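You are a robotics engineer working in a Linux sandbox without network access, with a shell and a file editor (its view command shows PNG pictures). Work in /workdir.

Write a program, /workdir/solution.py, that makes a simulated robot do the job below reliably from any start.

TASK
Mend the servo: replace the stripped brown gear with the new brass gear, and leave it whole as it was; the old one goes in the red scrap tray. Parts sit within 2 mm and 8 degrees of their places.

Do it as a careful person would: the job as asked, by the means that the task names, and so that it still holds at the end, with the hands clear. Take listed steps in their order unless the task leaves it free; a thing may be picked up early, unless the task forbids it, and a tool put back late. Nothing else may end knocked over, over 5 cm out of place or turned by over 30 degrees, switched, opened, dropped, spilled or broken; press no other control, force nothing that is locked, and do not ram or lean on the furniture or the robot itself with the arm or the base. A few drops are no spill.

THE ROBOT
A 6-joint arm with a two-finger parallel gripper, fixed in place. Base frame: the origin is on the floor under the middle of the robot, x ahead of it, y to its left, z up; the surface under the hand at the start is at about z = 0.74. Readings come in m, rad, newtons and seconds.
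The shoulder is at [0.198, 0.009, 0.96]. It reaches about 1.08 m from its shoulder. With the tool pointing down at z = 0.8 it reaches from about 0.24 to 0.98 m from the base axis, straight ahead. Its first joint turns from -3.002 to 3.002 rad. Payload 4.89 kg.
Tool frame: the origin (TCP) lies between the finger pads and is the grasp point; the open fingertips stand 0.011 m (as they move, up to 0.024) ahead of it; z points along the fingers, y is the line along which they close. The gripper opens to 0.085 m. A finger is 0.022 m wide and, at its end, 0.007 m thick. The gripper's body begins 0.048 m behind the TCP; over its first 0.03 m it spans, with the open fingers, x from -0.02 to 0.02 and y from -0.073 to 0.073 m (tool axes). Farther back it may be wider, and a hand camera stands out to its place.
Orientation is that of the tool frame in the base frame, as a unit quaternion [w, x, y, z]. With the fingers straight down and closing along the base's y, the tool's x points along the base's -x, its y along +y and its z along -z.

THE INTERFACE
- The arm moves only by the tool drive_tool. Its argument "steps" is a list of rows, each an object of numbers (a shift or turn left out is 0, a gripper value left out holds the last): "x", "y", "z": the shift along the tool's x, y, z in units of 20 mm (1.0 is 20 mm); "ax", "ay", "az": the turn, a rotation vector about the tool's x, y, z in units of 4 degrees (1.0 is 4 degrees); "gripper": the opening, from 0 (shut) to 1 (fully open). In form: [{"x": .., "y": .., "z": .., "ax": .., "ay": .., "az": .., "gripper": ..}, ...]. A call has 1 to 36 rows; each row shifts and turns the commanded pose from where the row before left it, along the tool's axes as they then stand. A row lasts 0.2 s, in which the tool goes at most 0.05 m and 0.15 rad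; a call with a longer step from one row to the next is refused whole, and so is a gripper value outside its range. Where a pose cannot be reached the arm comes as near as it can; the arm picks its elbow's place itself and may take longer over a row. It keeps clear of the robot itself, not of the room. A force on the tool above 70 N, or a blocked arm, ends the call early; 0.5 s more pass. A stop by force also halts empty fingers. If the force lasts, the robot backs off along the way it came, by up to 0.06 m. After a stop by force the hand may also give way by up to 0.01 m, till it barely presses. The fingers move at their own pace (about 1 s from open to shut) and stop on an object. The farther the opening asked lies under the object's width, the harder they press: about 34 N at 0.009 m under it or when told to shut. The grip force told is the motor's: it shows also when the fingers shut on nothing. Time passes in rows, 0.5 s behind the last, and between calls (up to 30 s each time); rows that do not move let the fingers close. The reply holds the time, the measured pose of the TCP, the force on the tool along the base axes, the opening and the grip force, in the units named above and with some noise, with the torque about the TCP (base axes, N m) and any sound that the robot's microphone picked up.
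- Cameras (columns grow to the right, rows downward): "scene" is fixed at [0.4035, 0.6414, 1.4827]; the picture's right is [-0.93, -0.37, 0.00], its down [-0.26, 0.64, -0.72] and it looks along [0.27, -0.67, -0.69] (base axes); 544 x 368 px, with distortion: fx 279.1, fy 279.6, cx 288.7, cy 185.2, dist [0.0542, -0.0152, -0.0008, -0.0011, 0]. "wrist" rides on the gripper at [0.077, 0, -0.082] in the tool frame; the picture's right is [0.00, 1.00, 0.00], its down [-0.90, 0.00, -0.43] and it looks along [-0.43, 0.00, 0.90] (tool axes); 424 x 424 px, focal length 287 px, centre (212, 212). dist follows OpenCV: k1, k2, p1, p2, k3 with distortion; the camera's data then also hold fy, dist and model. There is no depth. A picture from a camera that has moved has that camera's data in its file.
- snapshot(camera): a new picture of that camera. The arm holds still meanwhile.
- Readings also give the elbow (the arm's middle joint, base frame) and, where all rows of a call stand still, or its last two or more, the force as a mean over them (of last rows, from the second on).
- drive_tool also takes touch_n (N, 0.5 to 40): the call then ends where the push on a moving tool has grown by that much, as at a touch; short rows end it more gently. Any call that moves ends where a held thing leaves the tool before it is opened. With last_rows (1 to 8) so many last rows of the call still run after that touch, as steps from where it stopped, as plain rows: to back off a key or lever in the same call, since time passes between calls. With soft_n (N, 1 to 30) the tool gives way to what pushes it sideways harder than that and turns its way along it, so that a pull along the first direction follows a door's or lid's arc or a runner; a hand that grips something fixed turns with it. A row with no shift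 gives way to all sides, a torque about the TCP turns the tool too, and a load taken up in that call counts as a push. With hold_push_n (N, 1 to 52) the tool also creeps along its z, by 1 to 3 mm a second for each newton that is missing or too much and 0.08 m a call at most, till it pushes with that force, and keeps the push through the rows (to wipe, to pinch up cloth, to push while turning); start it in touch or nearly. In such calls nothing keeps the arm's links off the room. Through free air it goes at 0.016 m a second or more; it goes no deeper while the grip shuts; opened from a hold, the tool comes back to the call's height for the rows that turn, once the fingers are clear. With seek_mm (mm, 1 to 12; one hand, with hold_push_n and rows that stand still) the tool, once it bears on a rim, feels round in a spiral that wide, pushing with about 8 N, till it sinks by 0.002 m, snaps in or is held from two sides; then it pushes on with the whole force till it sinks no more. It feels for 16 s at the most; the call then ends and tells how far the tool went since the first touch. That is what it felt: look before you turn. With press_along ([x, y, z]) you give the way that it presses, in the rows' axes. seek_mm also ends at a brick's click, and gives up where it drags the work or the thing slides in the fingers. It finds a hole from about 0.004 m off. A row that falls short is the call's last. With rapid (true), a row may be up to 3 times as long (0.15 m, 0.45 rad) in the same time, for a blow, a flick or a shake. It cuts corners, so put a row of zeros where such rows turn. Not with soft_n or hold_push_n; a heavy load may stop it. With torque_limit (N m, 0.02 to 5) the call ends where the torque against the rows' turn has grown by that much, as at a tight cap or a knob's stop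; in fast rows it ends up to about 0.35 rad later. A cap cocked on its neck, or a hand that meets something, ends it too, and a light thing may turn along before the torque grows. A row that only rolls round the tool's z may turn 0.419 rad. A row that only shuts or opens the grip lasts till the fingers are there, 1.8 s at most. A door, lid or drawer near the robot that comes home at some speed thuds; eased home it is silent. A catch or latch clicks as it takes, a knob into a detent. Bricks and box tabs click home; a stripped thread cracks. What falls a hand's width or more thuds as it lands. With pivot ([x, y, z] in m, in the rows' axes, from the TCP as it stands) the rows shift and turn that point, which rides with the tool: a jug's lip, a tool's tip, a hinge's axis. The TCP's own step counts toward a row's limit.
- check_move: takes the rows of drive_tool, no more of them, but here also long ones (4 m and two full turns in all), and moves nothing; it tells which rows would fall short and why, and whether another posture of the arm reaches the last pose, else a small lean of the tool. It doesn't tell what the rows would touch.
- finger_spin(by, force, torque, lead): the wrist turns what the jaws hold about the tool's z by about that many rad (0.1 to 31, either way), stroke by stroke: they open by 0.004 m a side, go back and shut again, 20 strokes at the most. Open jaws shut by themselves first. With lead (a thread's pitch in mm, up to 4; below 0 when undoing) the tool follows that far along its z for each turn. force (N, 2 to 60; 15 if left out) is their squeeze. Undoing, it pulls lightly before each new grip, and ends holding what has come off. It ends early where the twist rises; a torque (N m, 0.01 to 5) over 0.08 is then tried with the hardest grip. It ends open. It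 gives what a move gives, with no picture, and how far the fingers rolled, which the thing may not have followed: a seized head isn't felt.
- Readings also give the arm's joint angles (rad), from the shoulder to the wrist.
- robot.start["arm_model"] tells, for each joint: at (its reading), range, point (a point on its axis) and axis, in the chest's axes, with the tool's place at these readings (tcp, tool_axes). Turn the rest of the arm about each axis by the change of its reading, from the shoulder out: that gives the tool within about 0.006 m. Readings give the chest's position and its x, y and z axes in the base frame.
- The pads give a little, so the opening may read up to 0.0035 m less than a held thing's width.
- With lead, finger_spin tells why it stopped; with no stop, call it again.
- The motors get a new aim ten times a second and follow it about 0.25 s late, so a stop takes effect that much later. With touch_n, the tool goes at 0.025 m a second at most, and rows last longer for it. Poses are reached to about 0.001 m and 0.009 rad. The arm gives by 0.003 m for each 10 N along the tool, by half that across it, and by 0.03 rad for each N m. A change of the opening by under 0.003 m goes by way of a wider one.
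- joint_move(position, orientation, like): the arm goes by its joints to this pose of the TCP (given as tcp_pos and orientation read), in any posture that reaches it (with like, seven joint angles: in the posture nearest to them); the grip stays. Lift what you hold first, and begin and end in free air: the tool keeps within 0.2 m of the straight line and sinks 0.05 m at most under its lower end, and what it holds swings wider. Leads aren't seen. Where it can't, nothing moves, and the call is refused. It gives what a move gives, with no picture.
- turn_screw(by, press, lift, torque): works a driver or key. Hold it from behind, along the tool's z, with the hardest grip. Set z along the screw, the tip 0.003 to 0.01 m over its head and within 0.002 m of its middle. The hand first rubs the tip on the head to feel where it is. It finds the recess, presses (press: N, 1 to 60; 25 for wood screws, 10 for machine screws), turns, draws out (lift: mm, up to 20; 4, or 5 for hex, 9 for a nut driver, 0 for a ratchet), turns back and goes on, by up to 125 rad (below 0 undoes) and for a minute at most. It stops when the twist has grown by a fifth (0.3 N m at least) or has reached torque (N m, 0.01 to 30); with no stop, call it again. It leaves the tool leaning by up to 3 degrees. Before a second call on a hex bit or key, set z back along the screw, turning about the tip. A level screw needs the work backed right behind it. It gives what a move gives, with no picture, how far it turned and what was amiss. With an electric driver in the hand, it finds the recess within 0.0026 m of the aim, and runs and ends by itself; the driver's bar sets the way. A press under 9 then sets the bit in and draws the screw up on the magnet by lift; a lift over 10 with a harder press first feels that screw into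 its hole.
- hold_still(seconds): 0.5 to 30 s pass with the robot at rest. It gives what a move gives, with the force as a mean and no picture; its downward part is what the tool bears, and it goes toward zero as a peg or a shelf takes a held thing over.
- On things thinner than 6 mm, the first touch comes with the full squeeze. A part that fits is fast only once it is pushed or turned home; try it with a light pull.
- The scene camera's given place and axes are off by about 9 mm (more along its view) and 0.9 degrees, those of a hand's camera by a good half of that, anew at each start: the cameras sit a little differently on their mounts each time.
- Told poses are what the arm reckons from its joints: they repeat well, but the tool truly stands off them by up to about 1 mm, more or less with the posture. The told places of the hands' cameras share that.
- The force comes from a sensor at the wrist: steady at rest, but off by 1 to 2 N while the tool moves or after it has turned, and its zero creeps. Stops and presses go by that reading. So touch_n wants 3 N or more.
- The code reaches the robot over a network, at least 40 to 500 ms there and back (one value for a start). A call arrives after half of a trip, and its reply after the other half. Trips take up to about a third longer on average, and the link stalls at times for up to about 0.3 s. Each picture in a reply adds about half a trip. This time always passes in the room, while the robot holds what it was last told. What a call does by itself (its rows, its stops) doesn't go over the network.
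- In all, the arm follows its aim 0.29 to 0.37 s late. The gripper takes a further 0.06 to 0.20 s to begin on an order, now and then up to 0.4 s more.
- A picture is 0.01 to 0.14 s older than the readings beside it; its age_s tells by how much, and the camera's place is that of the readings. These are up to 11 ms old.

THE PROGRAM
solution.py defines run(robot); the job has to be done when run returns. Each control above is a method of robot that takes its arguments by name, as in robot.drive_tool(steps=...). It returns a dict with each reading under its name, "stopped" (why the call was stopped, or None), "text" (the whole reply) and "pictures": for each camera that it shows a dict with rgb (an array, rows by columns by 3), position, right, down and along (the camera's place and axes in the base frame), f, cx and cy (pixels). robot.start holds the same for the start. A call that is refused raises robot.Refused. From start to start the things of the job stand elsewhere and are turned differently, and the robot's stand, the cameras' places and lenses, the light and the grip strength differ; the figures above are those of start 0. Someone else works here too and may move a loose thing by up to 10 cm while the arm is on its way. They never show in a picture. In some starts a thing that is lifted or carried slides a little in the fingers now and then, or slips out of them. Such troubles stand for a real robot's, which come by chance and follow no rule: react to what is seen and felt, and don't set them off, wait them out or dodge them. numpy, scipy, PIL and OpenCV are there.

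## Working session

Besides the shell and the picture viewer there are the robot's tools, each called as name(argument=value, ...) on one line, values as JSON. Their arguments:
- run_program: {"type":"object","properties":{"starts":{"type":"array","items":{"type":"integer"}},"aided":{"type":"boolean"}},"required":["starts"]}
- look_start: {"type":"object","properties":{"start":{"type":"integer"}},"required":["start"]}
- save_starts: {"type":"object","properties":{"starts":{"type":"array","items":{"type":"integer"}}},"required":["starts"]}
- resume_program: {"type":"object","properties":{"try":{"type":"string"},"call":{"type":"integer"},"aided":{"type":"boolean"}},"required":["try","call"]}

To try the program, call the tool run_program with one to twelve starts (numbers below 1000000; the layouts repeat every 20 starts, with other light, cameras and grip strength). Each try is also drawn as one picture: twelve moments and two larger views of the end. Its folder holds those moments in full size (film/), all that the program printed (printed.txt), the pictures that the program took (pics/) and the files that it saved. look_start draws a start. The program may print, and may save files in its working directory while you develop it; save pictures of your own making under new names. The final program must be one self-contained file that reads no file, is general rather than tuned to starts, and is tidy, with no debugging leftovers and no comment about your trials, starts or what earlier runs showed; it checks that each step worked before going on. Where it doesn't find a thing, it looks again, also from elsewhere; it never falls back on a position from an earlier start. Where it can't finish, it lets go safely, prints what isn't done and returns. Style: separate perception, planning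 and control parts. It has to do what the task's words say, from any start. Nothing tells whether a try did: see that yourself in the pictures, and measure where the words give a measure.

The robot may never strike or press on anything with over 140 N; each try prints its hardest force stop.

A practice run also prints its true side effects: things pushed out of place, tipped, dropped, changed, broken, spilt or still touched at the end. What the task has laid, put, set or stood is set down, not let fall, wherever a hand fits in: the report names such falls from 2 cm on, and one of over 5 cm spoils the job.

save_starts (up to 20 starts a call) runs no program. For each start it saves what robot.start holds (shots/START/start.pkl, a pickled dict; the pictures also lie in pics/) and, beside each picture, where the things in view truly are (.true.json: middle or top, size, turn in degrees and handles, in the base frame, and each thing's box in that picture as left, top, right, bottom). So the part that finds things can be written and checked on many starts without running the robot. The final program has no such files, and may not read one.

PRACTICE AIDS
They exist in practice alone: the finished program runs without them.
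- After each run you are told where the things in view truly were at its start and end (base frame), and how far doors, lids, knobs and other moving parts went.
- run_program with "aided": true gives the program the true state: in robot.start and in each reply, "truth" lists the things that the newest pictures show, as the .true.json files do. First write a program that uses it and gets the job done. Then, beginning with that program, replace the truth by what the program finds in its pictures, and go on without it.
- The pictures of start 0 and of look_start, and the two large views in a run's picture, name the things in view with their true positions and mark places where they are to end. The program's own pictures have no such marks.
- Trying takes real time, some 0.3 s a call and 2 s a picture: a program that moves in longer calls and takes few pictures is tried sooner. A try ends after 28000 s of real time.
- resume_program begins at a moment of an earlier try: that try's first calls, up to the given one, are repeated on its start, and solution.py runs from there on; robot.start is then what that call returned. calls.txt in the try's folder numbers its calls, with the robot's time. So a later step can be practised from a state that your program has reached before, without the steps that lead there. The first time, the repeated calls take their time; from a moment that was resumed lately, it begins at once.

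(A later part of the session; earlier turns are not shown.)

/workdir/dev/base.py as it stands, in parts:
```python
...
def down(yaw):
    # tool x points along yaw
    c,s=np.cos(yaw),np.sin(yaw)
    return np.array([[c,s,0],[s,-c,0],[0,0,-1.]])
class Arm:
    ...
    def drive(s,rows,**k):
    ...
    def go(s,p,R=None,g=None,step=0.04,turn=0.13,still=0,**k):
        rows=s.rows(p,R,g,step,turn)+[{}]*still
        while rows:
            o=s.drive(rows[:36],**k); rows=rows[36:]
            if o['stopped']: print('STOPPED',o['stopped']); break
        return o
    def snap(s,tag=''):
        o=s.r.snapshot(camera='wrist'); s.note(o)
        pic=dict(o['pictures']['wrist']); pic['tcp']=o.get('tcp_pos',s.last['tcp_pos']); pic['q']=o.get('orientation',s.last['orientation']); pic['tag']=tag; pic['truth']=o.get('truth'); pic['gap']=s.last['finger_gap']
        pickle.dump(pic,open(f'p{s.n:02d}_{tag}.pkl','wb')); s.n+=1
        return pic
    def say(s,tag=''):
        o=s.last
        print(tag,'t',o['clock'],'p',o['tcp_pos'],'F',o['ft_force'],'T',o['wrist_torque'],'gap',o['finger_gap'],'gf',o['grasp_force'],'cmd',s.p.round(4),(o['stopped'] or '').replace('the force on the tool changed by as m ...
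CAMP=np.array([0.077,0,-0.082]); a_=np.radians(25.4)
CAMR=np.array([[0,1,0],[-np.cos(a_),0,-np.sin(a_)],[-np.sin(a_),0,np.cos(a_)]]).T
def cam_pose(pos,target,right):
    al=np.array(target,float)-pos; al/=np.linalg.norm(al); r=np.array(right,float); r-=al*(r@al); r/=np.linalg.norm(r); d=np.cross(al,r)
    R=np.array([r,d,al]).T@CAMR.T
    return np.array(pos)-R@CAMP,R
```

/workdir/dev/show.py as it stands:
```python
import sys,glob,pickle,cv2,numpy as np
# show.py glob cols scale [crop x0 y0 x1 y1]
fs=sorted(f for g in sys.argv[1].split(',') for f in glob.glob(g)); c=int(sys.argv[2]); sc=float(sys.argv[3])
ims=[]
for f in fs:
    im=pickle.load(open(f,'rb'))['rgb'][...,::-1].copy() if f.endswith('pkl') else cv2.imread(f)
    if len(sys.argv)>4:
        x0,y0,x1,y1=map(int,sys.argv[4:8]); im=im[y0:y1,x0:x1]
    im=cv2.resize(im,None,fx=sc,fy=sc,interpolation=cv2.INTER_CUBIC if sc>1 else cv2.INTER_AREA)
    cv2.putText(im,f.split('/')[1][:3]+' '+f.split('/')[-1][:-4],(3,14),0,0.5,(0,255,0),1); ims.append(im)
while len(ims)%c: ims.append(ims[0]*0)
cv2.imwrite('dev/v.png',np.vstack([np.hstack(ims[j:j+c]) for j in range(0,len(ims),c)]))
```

View /workdir/dev/v.png

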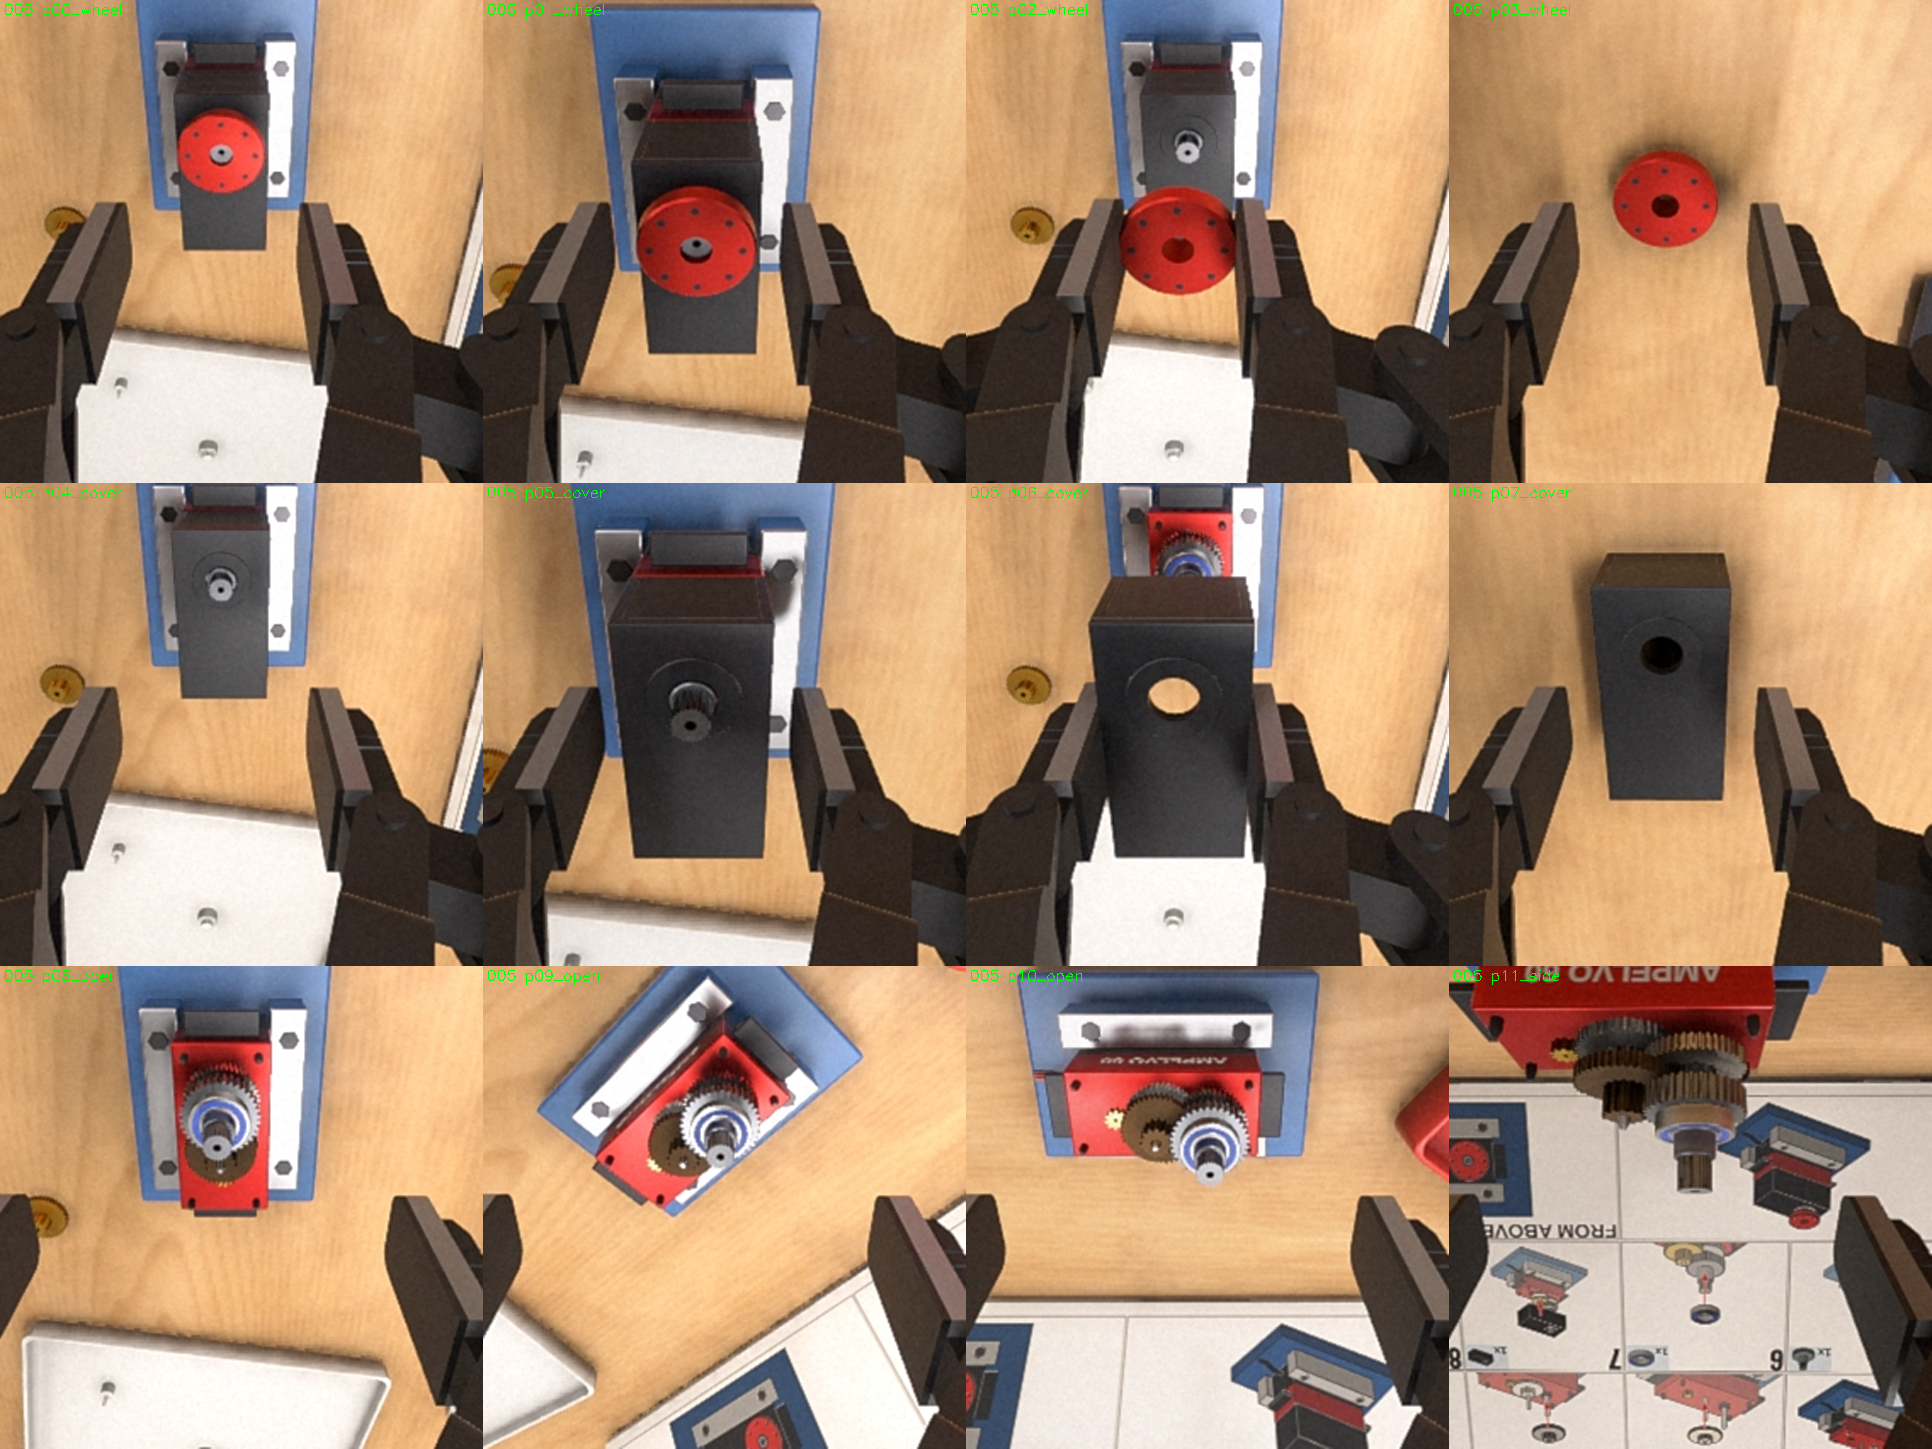

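```bash
cd /workdir; tail -2 runs/005_start16/calls.txt; python3 - <<'E'
s=open('dev/base.py').read()
a=s.index("    def say"); b=s.index("CAMP=")
s=s[:a]+'''    def say(s,tag=''):
        o=s.last; f=lambda v,k=1,n=1:' '.join(f'{x*k:.{n}f}' for x in v)
        skip=('clock','tcp_pos','ft_force','wrist_torque','finger_gap','grasp_force','stopped','text','pictures','truth','orientation','joint','elbow','chest','arm_model','mean force')
        print(tag,'p',f(o['tcp_pos'],1000),'cz',f([s.p[2]],1000),'F',f(o.get('mean force',o['ft_force'])),'Tz',o['wrist_torque'][2],'gap',f([o['finger_gap']],1000),'gf',o['grasp_force'],(o['stopped'] or '').replace('the force on the tool changed by as much as was asked','TOUCH').split('; the commanded')[0],{k:v for k,v in o.items() if not k.startswith(skip)} or '')
    def tr(s,*names):
        for t in s.truth.values():
            if any(n in t['name'] for n in names): print('    ',t['name'],t['centre'],t['yaw'],t['tilt'],t['foot_top_z'])
'''+s[b:]
s=s.replace("print('STOPPED',o['stopped']); ","")
open('dev/base.py','w').write(s)
E
cat dev/base.py > solution.py; cat >> solution.py <<'E'
def run(robot):
    A=Arm(robot)
    R=down(np.radians(181))
    C=np.array([0.289,0.577]); W=np.array([0.273,0.5767]); B=np.array([0.2895,0.577])
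    A.p=np.array([*W,0.9]); A.R=R
    def take(xy,ztip,w,tag,up=12):
        A.go([*xy,0.90],R,g=w+0.014,still=3)
        A.go([*xy,ztip+0.0244],R,step=0.01); A.say(tag); A.snap(tag)
        A.drive([dict(gripper=max(0,w-0.009)/0.085),{},{}]); A.say(' shut')
        for i in range(up):
            A.go(A.p+[0,0,0.001],still=2); A.say('  up')
        A.go([*xy,0.875],step=0.01); A.snap(tag); A.tr(tag,'bearing')
    def put(xy,z,w,tag):
        A.go([*xy,0.88]); A.go([*xy,z+0.01]); A.go([*xy,z-0.006],step=0.001,touch_n=3); A.say('put')
        A.drive([dict(gripper=(w+0.014)/0.085),{}]); A.go(A.p+[0,0,0.02]); A.snap(tag); A.go([*xy,0.90]); A.tr(tag,'bearing')
    take(W,0.8075,0.022,'output',6); put([0.2,0.38],0.7645,0.022,'output')
    take(B,0.802,0.022,'brown',6); put([0.11,0.599],0.768,0.022,'brown')
    c=np.array([*(C+W)/2,0.805])
    A.go([*W,0.9],down(-np.pi/2),g=0.085)
    p,R2=cam_pose(c+[0,-0.10,0.04],c,[-1,0,0]); print(p); A.go(p,R2); A.snap('side')
    A.go([*W,0.9],R)
    take([0.369,0.482],0.7406,0.022,'brass',1)
    A.go([*B,0.875]); A.go([*B,0.846]); A.snap('over')
    for i in range(22):
        A.go(A.p+[0,0,-0.001],still=2); A.say('  dn')
        if A.last['mean force'][2]>8: break
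    A.snap('in'); A.tr('gear','vice')
E
```

```text
57 92.6 s snapshot
58 96.6 s drive_tool
```

resume_program(try="runs/005_start16", call=58, aided=true)

```text
start 16: the program ran to its end; ended at 229 s after 75 calls; force stops 0; side effects: servo third is still touched; picture: runs/006_start16/film.png
truly, at the start (base frame, m): servo in its vice middle [0.289, 0.577, 0.779], turned 1.0 degrees; new brass gear middle [0.369, 0.482, 0.746], turned -108.0 degrees; black gear cover middle [0.289, 0.577, 0.808], turned 1.0 degrees; red servo wheel middle [0.273, 0.577, 0.829], turned 1.0 degrees; scrap tray top [0.11, 0.599, 0.744], turned -35.0 degrees; red scrap tray middle [0.11, 0.599, 0.755], turned -35.0 degrees; servo leaflet middle [0.313, 0.817, 0.873], turned 1.0 degrees; teal junior t-shirt middle [-0.249, 0.566, 0.778], its own corners (two of the hem, then the upper outer ends) [[-0.226, 0.559, 0.773], [-0.247, 0.592, 0.746], [-0.273, 0.507, 0.745], [-0.309, 0.662, 0.745]], the middle of its top edge [-0.318, 0.581, 0.746], 17% lying open
truly, at the end (base frame, m): servo in its vice middle [0.289, 0.577, 0.779], turned 1.0 degrees; white first gear middle [0.289, 0.577, 0.798], turned 1.0 degrees; silver second gear middle [0.273, 0.577, 0.803], turned 1.0 degrees; new brass gear middle [0.289, 0.577, 0.808], turned -107.0 degrees; grey output gear middle [0.2, 0.38, 0.752], turned 1.0 degrees; black gear cover middle [0.28, 0.4, 0.754], turned 1.0 degrees; red servo wheel middle [0.199, 0.45, 0.745], turned 1.0 degrees; scrap tray top [0.11, 0.599, 0.744], turned -35.0 degrees; red scrap tray middle [0.11, 0.599, 0.755], turned -35.0 degrees; servo leaflet middle [0.313, 0.817, 0.873], turned 1.0 degrees; white servo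 tray middle [0.567, 0.555, 0.749], turned -8.0 degrees
.83714837]
brass p 369.6 482.3 765.0 cz 765.0 F -0.2 -0.2 0.1 Tz 0.0 gap 36.0 gf 0.0  
 shut p 369.5 482.3 765.1 cz 765.0 F -0.0 -0.0 -0.0 Tz 0.0 gap 22.0 gf 26.7  
  up p 369.5 482.4 766.0 cz 766.0 F -0.2 -0.2 -0.2 Tz -0.02 gap 22.0 gf 26.5  
     new brass gear [0.368, 0.482, 0.856] -107.0 0 [0.85, 0.862]
     ball bearing [0.2, 0.38, 0.748] 1.0 0 [0.746, 0.751]
  dn p 289.2 576.6 845.0 cz 845.0 F 0.1 -0.1 -0.2 Tz 0.0 gap 22.0 gf 26.2  
  dn p 289.2 576.6 844.1 cz 844.0 F 0.1 -0.2 -0.1 Tz 0.0 gap 22.0 gf 26.2  
  dn p 289.0 576.6 842.8 cz 843.0 F -0.4 -0.3 -0.2 Tz -0.01 gap 22.0 gf 26.3  
  dn p 289.2 576.4 842.2 cz 842.0 F -0.5 -0.1 0.1 Tz -0.01 gap 22.0 gf 26.2  
  dn p 289.2 576.5 842.2 cz 841.0 F -0.5 -0.3 2.6 Tz -0.02 gap 22.0 gf 26.0  
  dn p 289.2 576.5 842.2 cz 840.0 F -0.8 -0.8 4.9 Tz -0.03 gap 22.0 gf 26.0  
  dn p 289.2 576.5 842.2 cz 839.0 F -1.1 -1.3 7.2 Tz -0.03 gap 22.0 gf 26.3  
  dn p 290.0 577.3 838.3 cz 838.0 F 2.0 1.4 1.0 Tz -0.01 gap 22.0 gf 26.1  
  dn p 290.0 577.5 837.2 cz 837.0 F 0.7 0.3 0.2 Tz -0.01 gap 22.0 gf 26.2  
  dn p 289.9 577.6 836.7 cz 836.0 F 2.5 0.1 0.8 Tz -0.01 gap 22.0 gf 26.5  
  dn p 289.8 577.3 835.6 cz 835.0 F 2.3 0.7 0.7 Tz -0.03 gap 22.0 gf 26.9  
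  dn p 290.1 577.3 834.7 cz 834.0 F 0.7 0.0 -0.0 Tz -0.01 gap 22.0 gf 26.4  
  dn p 289.9 577.4 833.9 cz 833.0 F 2.7 -0.3 0.7 Tz 0.0 gap 22.0 gf 25.9  
  dn p 290.1 577.5 832.2 cz 832.0 F 2.6 1.1 0.4 Tz -0.01 gap 22.0 gf 26.2  
  dn p 289.8 577.5 831.2 cz 831.0 F 0.8 -0.1 0.1 Tz -0.01 gap 22.0 gf 26.4  
  dn p 289.7 577.5 830.5 cz 830.0 F 2.4 -0.1 0.8 Tz -0.01 gap 22.0 gf 26.5  
  dn p 290.0 577.5 829.5 cz 829.0 F 2.1 0.9 0.6 Tz -0.01 gap 22.0 gf 26.3  
  dn p 290.0 577.3 828.4 cz 828.0 F 0.6 0.0 -0.1 Tz -0.01 gap 22.0 gf 26.4  
  dn p 289.9 577.4 827.9 cz 827.0 F 2.8 0.0 0.7 Tz 0.0 gap 22.0 gf 26.7  
  dn p 290.0 577.2 826.8 cz 826.0 F 2.3 1.4 1.6 Tz 0.0 gap 22.0 gf 26.6  
  dn p 290.0 577.3 826.7 cz 825.0 F 0.1 -0.6 4.5 Tz 0.0 gap 22.0 gf 26.1  
  dn p 289.9 577.5 826.7 cz 824.0 F 1.7 -1.1 6.5 Tz -0.01 gap 22.0 gf 26.6  
     servo in its vice [0.289, 0.577, 0.779] 1.0 0 [0.74, 0.818]
     new brass gear [0.289, 0.577, 0.808] -107.0 0 [0.802, 0.814]
     black gear cover [0.28, 0.4, 0.754] 1.0 0 [0.74, 0.768]
     silver second gear [0.273, 0.577, 0.803] 1.0 0 [0.798, 0.807]
     grey output gear [0.2, 0.38, 0.752] 1.0 0 [0.74, 0.764]
     stripped brown gear [0.11, 0.599, 0.75] 1.0 0 [0.744, 0.756]
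     white first gear [0.289, 0.577, 0.798] 1.0 0 [0.794, 0.802]
```

```bash
cd /workdir; d=$(ls -d runs/* | tail -1); cat $d/printed.txt | cut -c1-260 | head -40; python3 dev/show.py "$d/p*.pkl" 4 2.2 100 160 324 384
```

```text
output p 272.6 576.9 832.0 cz 831.9 F -0.1 -0.2 0.2 Tz 0.01 gap 36.4 gf 0.1  
 shut p 272.6 577.0 832.2 cz 831.9 F 0.0 -0.2 0.0 Tz 0.0 gap 21.6 gf 26.5  
  up p 272.6 576.8 833.0 cz 832.9 F 0.0 -0.1 -0.2 Tz -0.01 gap 21.6 gf 26.8  
  up p 273.0 576.9 834.0 cz 833.9 F 0.2 0.0 -0.4 Tz 0.0 gap 21.6 gf 26.8  
  up p 272.7 576.9 835.1 cz 834.9 F 0.1 -0.3 -0.9 Tz -0.01 gap 21.6 gf 26.9  
  up p 272.6 576.8 836.5 cz 835.9 F 0.2 -0.2 -1.0 Tz 0.0 gap 21.6 gf 26.4  
  up p 272.7 576.9 837.4 cz 836.9 F 0.3 -0.2 -1.1 Tz -0.01 gap 21.6 gf 26.4  
  up p 272.8 576.9 838.4 cz 837.9 F 0.2 -0.1 -0.9 Tz 0.01 gap 21.6 gf 26.6  
     grey output gear [0.272, 0.577, 0.863] 1.0 0 [0.851, 0.875]
     ball bearing [0.272, 0.577, 0.859] 1.0 0 [0.857, 0.862]
put p 199.7 379.7 764.6 cz 764.6 F 0.1 -0.1 0.3 Tz -0.01 gap 21.6 gf 26.5 stopped in row 12: TOUCH 
     grey output gear [0.2, 0.38, 0.752] 1.0 0 [0.74, 0.764]
     ball bearing [0.2, 0.38, 0.748] 1.0 0 [0.746, 0.751]
brown p 289.9 577.0 826.1 cz 826.4 F 0.2 -0.5 0.6 Tz 0.01 gap 36.0 gf 0.1  
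 shut p 290.0 577.2 826.4 cz 826.4 F 0.6 0.2 0.3 Tz 0.01 gap 22.0 gf 26.6  
  up p 290.0 577.3 827.3 cz 827.4 F 0.5 -0.0 0.1 Tz -0.01 gap 22.0 gf 27.0  
  up p 289.8 577.1 828.1 cz 828.4 F 0.3 -0.4 0.0 Tz -0.01 gap 22.0 gf 26.6  
  up p 289.9 577.3 829.4 cz 829.4 F 0.2 -0.4 -0.4 Tz -0.01 gap 22.0 gf 26.6  
  up p 289.9 577.3 830.2 cz 830.4 F 0.3 -0.3 -0.5 Tz -0.01 gap 22.0 gf 26.2  
  up p 289.8 577.4 831.0 cz 831.4 F 0.4 -0.3 -0.4 Tz -0.01 gap 22.0 gf 26.5  
  up p 289.8 577.3 832.3 cz 832.4 F 0.2 -0.5 -0.4 Tz -0.02 gap 22.0 gf 26.3  
     ball bearing [0.2, 0.38, 0.748] 1.0 0 [0.746, 0.751]
     stripped brown gear [0.289, 0.577, 0.857] 1.0 0 [0.85, 0.863]
put p 110.2 599.2 768.5 cz 768.5 F -0.2 0.0 0.4 Tz 0.0 gap 22.0 gf 26.7 stopped in row 13: TOUCH 
     ball bearing [0.2, 0.38, 0.748] 1.0 0 [0.746, 0.751]
     stripped brown gear [0.11, 0.599, 0.75] 1.0 0 [0.744, 0.756]
[0.281      0.58906119 0.83714837]
brass p 369.6 482.3 765.0 cz 765.0 F -0.2 -0.2 0.1 Tz 0.0 gap 36.0 gf 0.0  
 shut p 369.5 482.3 765.1 cz 765.0 F -0.0 -0.0 -0.0 Tz 0.0 gap 22.0 gf 26.7  
  up p 369.5 482.4 766.0 cz 766.0 F -0.2 -0.2 -0.2 Tz -0.02 gap 22.0 gf 26.5  
     new brass gear [0.368, 0.482, 0.856] -107.0 0 [0.85, 0.862]
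     ball bearing [0.2, 0.38, 0.748] 1.0 0 [0.746, 0.751]
  dn p 289.2 576.6 845.0 cz 845.0 F 0.1 -0.1 -0.2 Tz 0.0 gap 22.0 gf 26.2  
  dn p 289.2 576.6 844.1 cz 844.0 F 0.1 -0.2 -0.1 Tz 0.0 gap 22.0 gf 26.2  
  dn p 289.0 576.6 842.8 cz 843.0 F -0.4 -0.3 -0.2 Tz -0.01 gap 22.0 gf 26.3  
  dn p 289.2 576.4 842.2 cz 842.0 F -0.5 -0.1 0.1 Tz -0.01 gap 22.0 gf 26.2  
  dn p 289.2 576.5 842.2 cz 841.0 F -0.5 -0.3 2.6 Tz -0.02 gap 22.0 gf 26.0  
  dn p 289.2 576.5 842.2 cz 840.0 F -0.8 -0.8 4.9 Tz -0.03 gap 22.0 gf 26.0  
  dn p 289.2 576.5 842.2 cz 839.0 F -1.1 -1.3 7.2 Tz -0.03 gap 22.0 gf 26.3  
  dn p 290.0 577.3 838.3 cz 838.0 F 2.0 1.4 1.0 Tz -0.01 gap 22.0 gf 26.1  
```

View /workdir/dev/v.png

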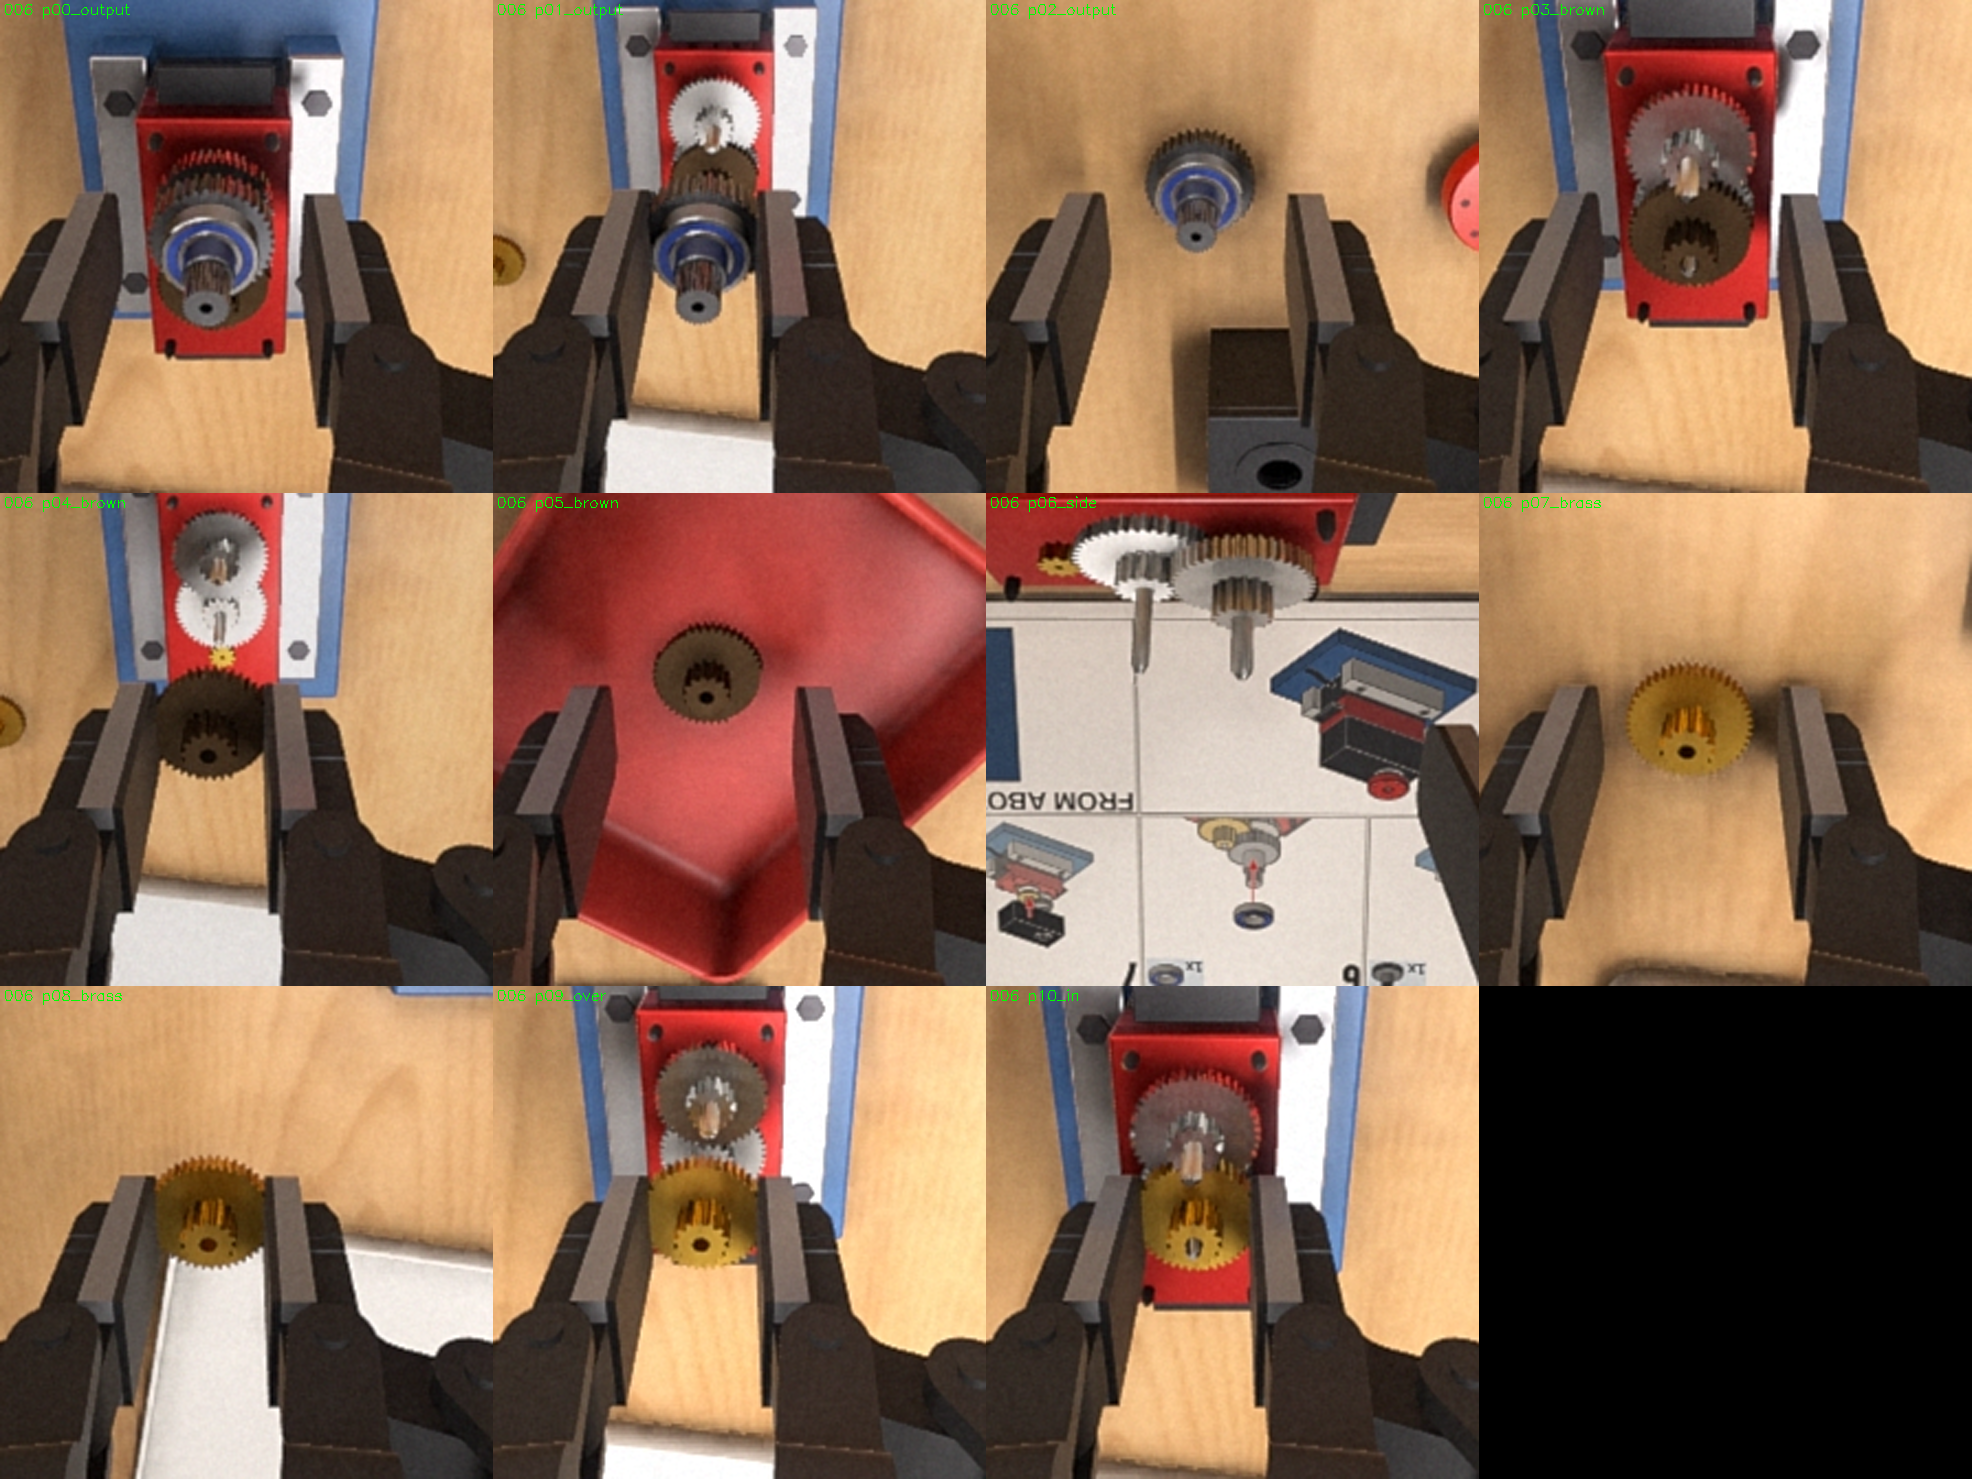

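```bash
cd /workdir; tail -1 runs/006_start16/calls.txt; cat dev/base.py > solution.py; cat >> solution.py <<'E'
def run(robot):
    A=Arm(robot)
    R=down(np.radians(181))
    C=np.array([0.2888,0.5775]); W=np.array([0.2727,0.577]); B=np.array([0.2895,0.577])
    A.p=np.array([*B,0.824]); A.R=R
    for i in range(3):
        A.go(A.p+[0,0,-0.0015],still=2); A.say('  dn')
    for i in range(3):
        A.go([*B,0.8267+0.001*i],still=2); A.say('  up')
    A.go([*B,0.826],still=2)
    A.drive([dict(gripper=0.036/0.085),{}]); A.go([*B,0.88]); A.tr('brass')
    def take(xy,z,w,tag):
        A.go([*xy,0.88],R,g=w+0.014,still=3)
        A.go([*xy,z],R,step=0.01); A.snap(tag)
        A.drive([dict(gripper=max(0,w-0.009)/0.085),{},{}]); A.say(tag+' shut')
        A.go([*xy,0.89],step=0.01)
    def ins(xy,z0,z,w,tag):
        A.go([*xy,0.89]); A.go([*xy,z0])
        while A.p[2]>z-0.009:
            A.go(A.p+[0,0,-0.002],step=0.001,still=2); A.say('  dn')
            if A.last['mean force'][2]>18: break
        A.snap(tag)
        A.go([*xy,z+0.001],still=2); A.say('  pull'); A.go([*xy,z-0.001],still=2)
        A.drive([dict(gripper=(w+0.014)/0.085),{}]); A.go([*xy,0.89]); A.tr(tag)
    take([0.2,0.38],0.7648,0.022,'output'); ins(W,0.846,0.832,0.022,'output')
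    take([0.28,0.40],0.7735,0.034,'cover'); ins(C,0.842,0.8275,0.034,'cover')
    take([0.2,0.45],0.7645,0.03,'wheel'); ins(W,0.858,0.8487,0.03,'wheel')
    A.snap('end'); A.tr('gear','bearing','vice')
E
```

```text
133 228.4 s snapshot
```

resume_program(try="runs/006_start16", call=133, aided=true)

```text
start 16: the program ran to its end; ended at 381 s after 78 calls; force stops 0; side effects: none; picture: runs/007_start16/film.png
truly, at the start (base frame, m): servo in its vice middle [0.289, 0.577, 0.779], turned 1.0 degrees; new brass gear middle [0.369, 0.482, 0.746], turned -108.0 degrees; black gear cover middle [0.289, 0.577, 0.808], turned 1.0 degrees; red servo wheel middle [0.273, 0.577, 0.829], turned 1.0 degrees; scrap tray top [0.11, 0.599, 0.744], turned -35.0 degrees; red scrap tray middle [0.11, 0.599, 0.755], turned -35.0 degrees; servo leaflet middle [0.313, 0.817, 0.873], turned 1.0 degrees; teal junior t-shirt middle [-0.249, 0.566, 0.778], its own corners (two of the hem, then the upper outer ends) [[-0.226, 0.559, 0.773], [-0.247, 0.592, 0.746], [-0.273, 0.507, 0.745], [-0.309, 0.662, 0.745]], the middle of its top edge [-0.318, 0.581, 0.746], 17% lying open
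truly, at the end (base frame, m): servo in its vice middle [0.288, 0.577, 0.779], turned 1.0 degrees; grey output gear middle [0.272, 0.577, 0.819], turned 1.0 degrees; black gear cover middle [0.288, 0.577, 0.808], turned 1.0 degrees; red servo wheel middle [0.272, 0.577, 0.829], turned 1.0 degrees; scrap tray top [0.11, 0.599, 0.744], turned -35.0 degrees; red scrap tray middle [0.11, 0.599, 0.755], turned -35.0 degrees; servo leaflet middle [0.313, 0.817, 0.873], turned 1.0 degrees; white servo tray middle [0.567, 0.555, 0.749], turned -8.0 degrees
807, 0.831]
cover shut p 279.9 400.0 771.9 cz 773.5 F -0.2 -0.0 0.2 Tz 0.0 gap 34.0 gf 27.1  
  dn p 288.8 577.5 838.2 cz 840.0 F -0.1 -0.4 0.0 Tz -0.01 gap 34.0 gf 26.7  
  dn p 288.7 577.7 836.3 cz 838.0 F -0.3 -0.2 -0.2 Tz -0.01 gap 34.0 gf 27.0  
  dn p 288.8 577.6 833.5 cz 836.0 F -0.2 -0.3 -0.2 Tz 0.0 gap 34.0 gf 27.1  
  dn p 288.6 578.0 831.7 cz 834.0 F -0.2 -0.3 -0.1 Tz -0.01 gap 34.0 gf 26.8  
  dn p 288.6 577.8 829.7 cz 832.0 F -0.3 -0.2 -0.2 Tz 0.0 gap 34.0 gf 26.7  
  dn p 288.8 577.7 827.5 cz 830.0 F -0.0 -0.3 0.0 Tz 0.0 gap 34.0 gf 26.7  
  dn p 288.2 577.7 826.1 cz 828.0 F -1.3 -1.5 3.0 Tz 0.0 gap 34.0 gf 26.9  {'heard': 'snap'}
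  dn p 288.2 577.7 826.1 cz 826.0 F -1.1 -1.8 7.2 Tz 0.01 gap 34.0 gf 27.2  
  dn p 288.2 577.7 826.1 cz 824.0 F -1.8 -3.0 11.7 Tz 0.01 gap 34.0 gf 27.2  
  dn p 288.2 577.7 826.1 cz 822.0 F -2.5 -3.9 16.2 Tz 0.02 gap 34.0 gf 27.5  
  dn p 288.2 577.8 826.1 cz 820.0 F -3.1 -4.9 20.9 Tz 0.01 gap 34.0 gf 26.7  
  pull p 288.2 577.7 826.1 cz 828.5 F -0.6 -0.8 3.1 Tz 0.02 gap 34.0 gf 26.7  
     black gear cover [0.289, 0.577, 0.808] 1.0 0 [0.794, 0.822]
wheel shut p 199.4 450.1 763.8 cz 764.5 F -0.7 -1.3 4.3 Tz 0.0 gap 30.0 gf 31.4  
  dn p 272.6 577.0 854.2 cz 856.0 F -0.1 -0.2 -0.1 Tz 0.01 gap 30.0 gf 31.6  
  dn p 272.5 577.0 852.1 cz 854.0 F -0.3 -0.2 -0.2 Tz 0.03 gap 30.0 gf 31.1  
  dn p 272.6 576.7 849.9 cz 852.0 F -0.2 -0.1 -0.1 Tz 0.0 gap 30.0 gf 31.3  
  dn p 272.6 577.1 847.8 cz 850.0 F -0.7 0.2 1.4 Tz 0.02 gap 30.0 gf 30.8  {'heard': 'snap'}
  dn p 272.6 577.1 847.8 cz 848.0 F -0.9 -0.4 5.1 Tz 0.02 gap 30.0 gf 31.4  
  dn p 272.6 577.1 847.8 cz 846.0 F -1.8 -2.0 11.6 Tz 0.03 gap 30.0 gf 31.7  
  dn p 272.6 577.1 847.6 cz 844.0 F -2.3 -3.0 16.0 Tz 0.01 gap 30.0 gf 31.5  
  dn p 272.7 577.2 846.4 cz 842.0 F -2.1 -2.9 16.3 Tz 0.01 gap 30.0 gf 31.1  
  dn p 272.7 577.2 846.0 cz 840.0 F -3.0 -3.9 20.6 Tz 0.0 gap 29.6 gf 31.4  
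  pull p 272.7 577.2 846.0 cz 849.7 F -0.1 0.5 -1.2 Tz 0.0 gap 29.6 gf 30.5  
     red servo wheel [0.272, 0.577, 0.829] 1.0 0 [0.824, 0.834]
     servo in its vice [0.288, 0.577, 0.779] 1.0 0 [0.74, 0.818]
     white first gear [0.289, 0.577, 0.798] 1.0 0 [0.794, 0.802]
     silver second gear [0.273, 0.577, 0.803] 1.0 0 [0.798, 0.807]
     new brass gear [0.289, 0.577, 0.808] -107.0 0 [0.802, 0.814]
     black gear cover [0.288, 0.577, 0.808] 1.0 0 [0.794, 0.822]
     grey output gear [0.272, 0.577, 0.819] 1.0 0 [0.807, 0.831]
     ball bearing [0.272, 0.577, 0.816] 1.0 0 [0.813, 0.818]
```

```bash
cd /workdir; d=$(ls -d runs/* | tail -1); cat $d/printed.txt | cut -c1-200 | head -36
```

```text
  dn p 290.0 577.4 826.9 cz 822.5 F -0.3 0.8 8.8 Tz 0.0 gap 22.0 gf 26.5  
  dn p 289.9 577.7 826.8 cz 821.0 F 1.0 -2.0 13.3 Tz -0.01 gap 22.0 gf 26.8  
  dn p 290.3 577.8 826.3 cz 819.5 F -1.1 -0.2 14.5 Tz -0.02 gap 22.0 gf 26.4  
  up p 290.1 577.4 826.5 cz 826.7 F 2.6 2.1 0.4 Tz 0.0 gap 22.0 gf 26.2  
  up p 289.9 577.3 827.1 cz 827.7 F 3.5 0.7 -1.5 Tz -0.02 gap 22.0 gf 26.6  
  up p 289.9 577.5 829.2 cz 828.7 F 0.5 -0.1 -0.4 Tz -0.01 gap 22.0 gf 26.7  
     new brass gear [0.289, 0.577, 0.808] -107.0 0 [0.802, 0.814]
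output shut p 199.5 379.4 764.7 cz 764.8 F -0.1 -0.3 0.2 Tz -0.01 gap 21.6 gf 30.9  
  dn p 272.4 576.6 843.4 cz 844.0 F -0.2 -0.5 -0.3 Tz 0.01 gap 21.6 gf 31.1  
  dn p 272.7 576.4 841.5 cz 842.0 F -0.4 -0.2 0.3 Tz 0.0 gap 21.6 gf 31.1  
  dn p 272.7 576.9 839.4 cz 840.0 F -0.2 -0.3 -0.4 Tz 0.0 gap 21.6 gf 31.6  
  dn p 272.7 576.9 837.3 cz 838.0 F -0.2 -0.1 -0.3 Tz 0.01 gap 21.6 gf 31.1  
  dn p 272.6 577.0 835.4 cz 836.0 F -0.3 -0.5 0.1 Tz 0.0 gap 21.6 gf 31.0  
  dn p 272.9 576.8 833.0 cz 834.0 F -0.2 -0.1 -0.1 Tz -0.01 gap 21.6 gf 31.3  
  dn p 272.8 576.8 832.5 cz 832.0 F -0.3 -0.6 2.7 Tz 0.0 gap 21.6 gf 31.7  
  dn p 272.8 576.9 832.5 cz 830.0 F -0.8 -1.5 7.1 Tz -0.01 gap 21.6 gf 30.7  
  dn p 272.9 577.0 832.5 cz 828.0 F -1.4 -2.5 11.7 Tz 0.01 gap 21.6 gf 31.0  
  dn p 272.9 577.2 832.4 cz 826.0 F -2.3 -3.4 16.2 Tz -0.01 gap 21.6 gf 31.4  
  dn p 272.7 577.3 830.4 cz 824.0 F -1.9 -3.5 17.0 Tz -0.01 gap 21.6 gf 31.5  
  dn p 273.4 577.3 828.0 cz 822.0 F -2.4 -1.8 16.4 Tz 0.0 gap 21.6 gf 30.4  
  pull p 272.9 577.1 830.9 cz 833.0 F 1.2 1.6 -1.0 Tz -0.02 gap 21.6 gf 30.2  
     grey output gear [0.272, 0.577, 0.819] 1.0 0 [0.807, 0.831]
cover shut p 279.9 400.0 771.9 cz 773.5 F -0.2 -0.0 0.2 Tz 0.0 gap 34.0 gf 27.1  
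  dn p 288.8 577.5 838.2 cz 840.0 F -0.1 -0.4 0.0 Tz -0.01 gap 34.0 gf 26.7  
  dn p 288.7 577.7 836.3 cz 838.0 F -0.3 -0.2 -0.2 Tz -0.01 gap 34.0 gf 27.0  
  dn p 288.8 577.6 833.5 cz 836.0 F -0.2 -0.3 -0.2 Tz 0.0 gap 34.0 gf 27.1  
  dn p 288.6 578.0 831.7 cz 834.0 F -0.2 -0.3 -0.1 Tz -0.01 gap 34.0 gf 26.8  
  dn p 288.6 577.8 829.7 cz 832.0 F -0.3 -0.2 -0.2 Tz 0.0 gap 34.0 gf 26.7  
  dn p 288.8 577.7 827.5 cz 830.0 F -0.0 -0.3 0.0 Tz 0.0 gap 34.0 gf 26.7  
  dn p 288.2 577.7 826.1 cz 828.0 F -1.3 -1.5 3.0 Tz 0.0 gap 34.0 gf 26.9  {'heard': 'snap'}
  dn p 288.2 577.7 826.1 cz 826.0 F -1.1 -1.8 7.2 Tz 0.01 gap 34.0 gf 27.2  
  dn p 288.2 577.7 826.1 cz 824.0 F -1.8 -3.0 11.7 Tz 0.01 gap 34.0 gf 27.2  
  dn p 288.2 577.7 826.1 cz 822.0 F -2.5 -3.9 16.2 Tz 0.02 gap 34.0 gf 27.5  
  dn p 288.2 577.8 826.1 cz 820.0 F -3.1 -4.9 20.9 Tz 0.01 gap 34.0 gf 26.7  
  pull p 288.2 577.7 826.1 cz 828.5 F -0.6 -0.8 3.1 Tz 0.02 gap 34.0 gf 26.7  
     black gear cover [0.289, 0.577, 0.808] 1.0 0 [0.794, 0.822]
```

```bash
cd /workdir; cat dev/base.py > solution.py; cat > dev/collect.py <<'E'
def run(robot):
    A=Arm(robot)
    import sys
    out=open('log.txt','w'); old=sys.stdout; sys.stdout=out
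    notes=[]
    try: job(A,notes)
    except Exception as e: notes.append(repr(e))
    finally: sys.stdout=old; out.close()
    print('\n'.join(notes)[-900:])
def job(A,notes):
    held=[None,None]; seen={}
    d0=A.drive
    def drive(rows,**k):
        o=d0(rows,**k)
        e=np.array(o['tcp_pos'])-A.p
        if abs(e[2])>0.0009 and abs(o['ft_force'][2])<1.2 and not o['stopped']: print('REBASE',e.round(4)); A.p[2]+=e[2]
        if o.get('heard'): print('HEARD',o['heard'],o['clock'])
        if o['stopped'] and 'as much' not in o['stopped']: notes.append(f"{o['clock']} {o['stopped'][:90]}")
        for t in o['truth']:
            if 'centre' not in t: continue
            c=np.array(t['centre']); n=t['name']
            if n==held[0]:
                rel=A.R.T@(c-o['tcp_pos']); print('   rel',o['clock'],(rel*1000).round(1),t['yaw'],t['tilt'],o['tcp_pos'],o['finger_gap'])
                if held[1] is not None and (np.abs(rel-held[1]).max()>0.0016): notes.append(f"{o['clock']} SLIDE {n} {((rel-held[1])*1000).round(1)} tilt {t['tilt']}"); held[1]=rel
                if held[1] is None: held[1]=rel
            elif n in seen and np.abs(seen[n]-c).max()>0.0025 and 'bearing' not in n: notes.append(f"{o['clock']} MOVED {n} {seen[n]} {c} {t.get('yaw')} {t.get('tilt')} tcp {o['tcp_pos']}")
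            seen[n]=c
        return o
    A.drive=drive
    for n,t in A.truth.items():
        if 'centre' in t: seen[n]=np.array(t['centre'])
    T=lambda n:np.array([t for k,t in A.truth.items() if n in k][0]['centre'][:2])
    S=T('vice'); az=np.arctan2(S[1],S[0]); u=S/np.linalg.norm(S); v=np.array([-u[1],u[0]])
    A.go([*A.p[:2],1.08])
    for s in (0,0.13,-0.13):
        A.go([*(S-0.03*u+s*v),1.08],down(az+np.pi)); A.snap('survey')
    def frame():
        y=np.radians(A.truth['servo in its vice']['yaw']); return T('vice'),y,np.array([np.cos(y),np.sin(y)]),np.array([-np.sin(y),np.cos(y)])
    S,y,ex,ey=frame(); W=S-0.0162*ex
    for dy,dx,dl,z in((70,0,0,0.87),(35,-0.04,0.04,0.87),(0,0,0,0.95),(-35,-0.04,-0.04,0.87),(-70,0,0,0.87),(0,-0.06,0,0.87)):
        R=down(y+np.pi+np.radians(dy)); A.go(np.array([*W,z])+R[:,0]*dx+R[:,1]*dl,R,still=1); A.snap('cal')
    R=down(y+np.pi)
    obst=[(T('brass'),0.07),(np.array(A.truth['scrap tray']['top'][:2]),0.14)]
    if 'white servo tray' in A.truth: obst.append((T('white servo'),0.19))
    spots=[]
    for k in range(3):
        c=[S+a*ex+b*ey for a in np.arange(-.2,.2,.01) for b in np.arange(-.25,-.115,.01)]
        c=[p for p in c if all(np.linalg.norm(p-q)>r for q,r in obst)]
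        p=min(c,key=lambda p:np.linalg.norm(p-S)); spots.append(p); obst.append((p,0.075))
    def take(n,z,w,tag):
        xy=T(n); A.go([*xy,0.885],R,g=w+0.014,still=2)
        A.go([*xy,z+0.03],R); A.snap(tag+'_hover'); xy=T(n); A.go([*xy,z+0.03],R)
        A.go([*xy,z],R,step=0.01); A.snap(tag+'_at')
        A.drive([dict(gripper=0.0),{},{}]); A.say(tag+' shut')
        held[:]=[[k for k in A.truth if n in k][0],None]; A.drive([{}])
        A.go([*xy,z+0.015],step=0.003); A.go([*xy,0.885],step=0.015); A.snap(tag+'_held')
    def release(w):
        held[0]=None; A.drive([dict(gripper=(w+0.012)/0.085),{}]); A.go([*A.p[:2],0.885],step=0.02)
    def put(xy,z,w,tag):
        A.go([*xy,0.885],step=0.025); A.go([*xy,z+0.008],step=0.02); A.go([*xy,z-0.006],step=0.001,touch_n=3); A.say('put'); release(w)
    def ins(off,z,w,tag):
        S,y,ex,ey=frame(); xy=S+off*ex
        A.go([*xy,0.885],step=0.025); A.snap(tag+'_over'); A.go([*xy,z+0.02],step=0.005,touch_n=5); A.say('ins0')
        A.go([*xy,z-0.005],step=0.001,still=2); A.say('ins'); A.snap(tag+'_in')
        A.go([*xy,A.last['tcp_pos'][2]]); release(w); A.snap(tag+'_done')
    take('wheel',0.8485,0.03,'wheel0'); put(spots[0],0.7645,0.03,'wheel')
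    take('cover',0.825,0.034,'cover0'); put(spots[1],0.771,0.034,'cover')
    A.go([*S,0.885]); A.snap('open')
    take('output',0.830,0.022,'output0'); put(spots[2],0.763,0.022,'output')
    take('brown',0.8255,0.022,'brown0'); put(A.truth['scrap tray']['top'][:2],0.768,0.022,'brown'); A.snap('scrap')
    take('brass',A.truth['new brass gear']['foot_top_z'][0]+0.025,0.022,'brass1'); ins(0.0006,0.8267,0.022,'brass')
    take('output',0.765,0.022,'output1'); ins(-0.0162,0.8323,0.022,'output')
    take('cover',0.771,0.034,'cover1'); ins(0,0.825,0.034,'cover')
    take('wheel',0.7648,0.03,'wheel1'); ins(-0.0162,0.8488,0.03,'wheel')
    notes.append(' '.join(f"{k.split()[1]}:{t['centre'][2]}" for k,t in A.truth.items() if 'gear' in k or 'wheel' in k or 'bear' in k))
E
cat dev/collect.py >> solution.py
```

```text
(no output)
```

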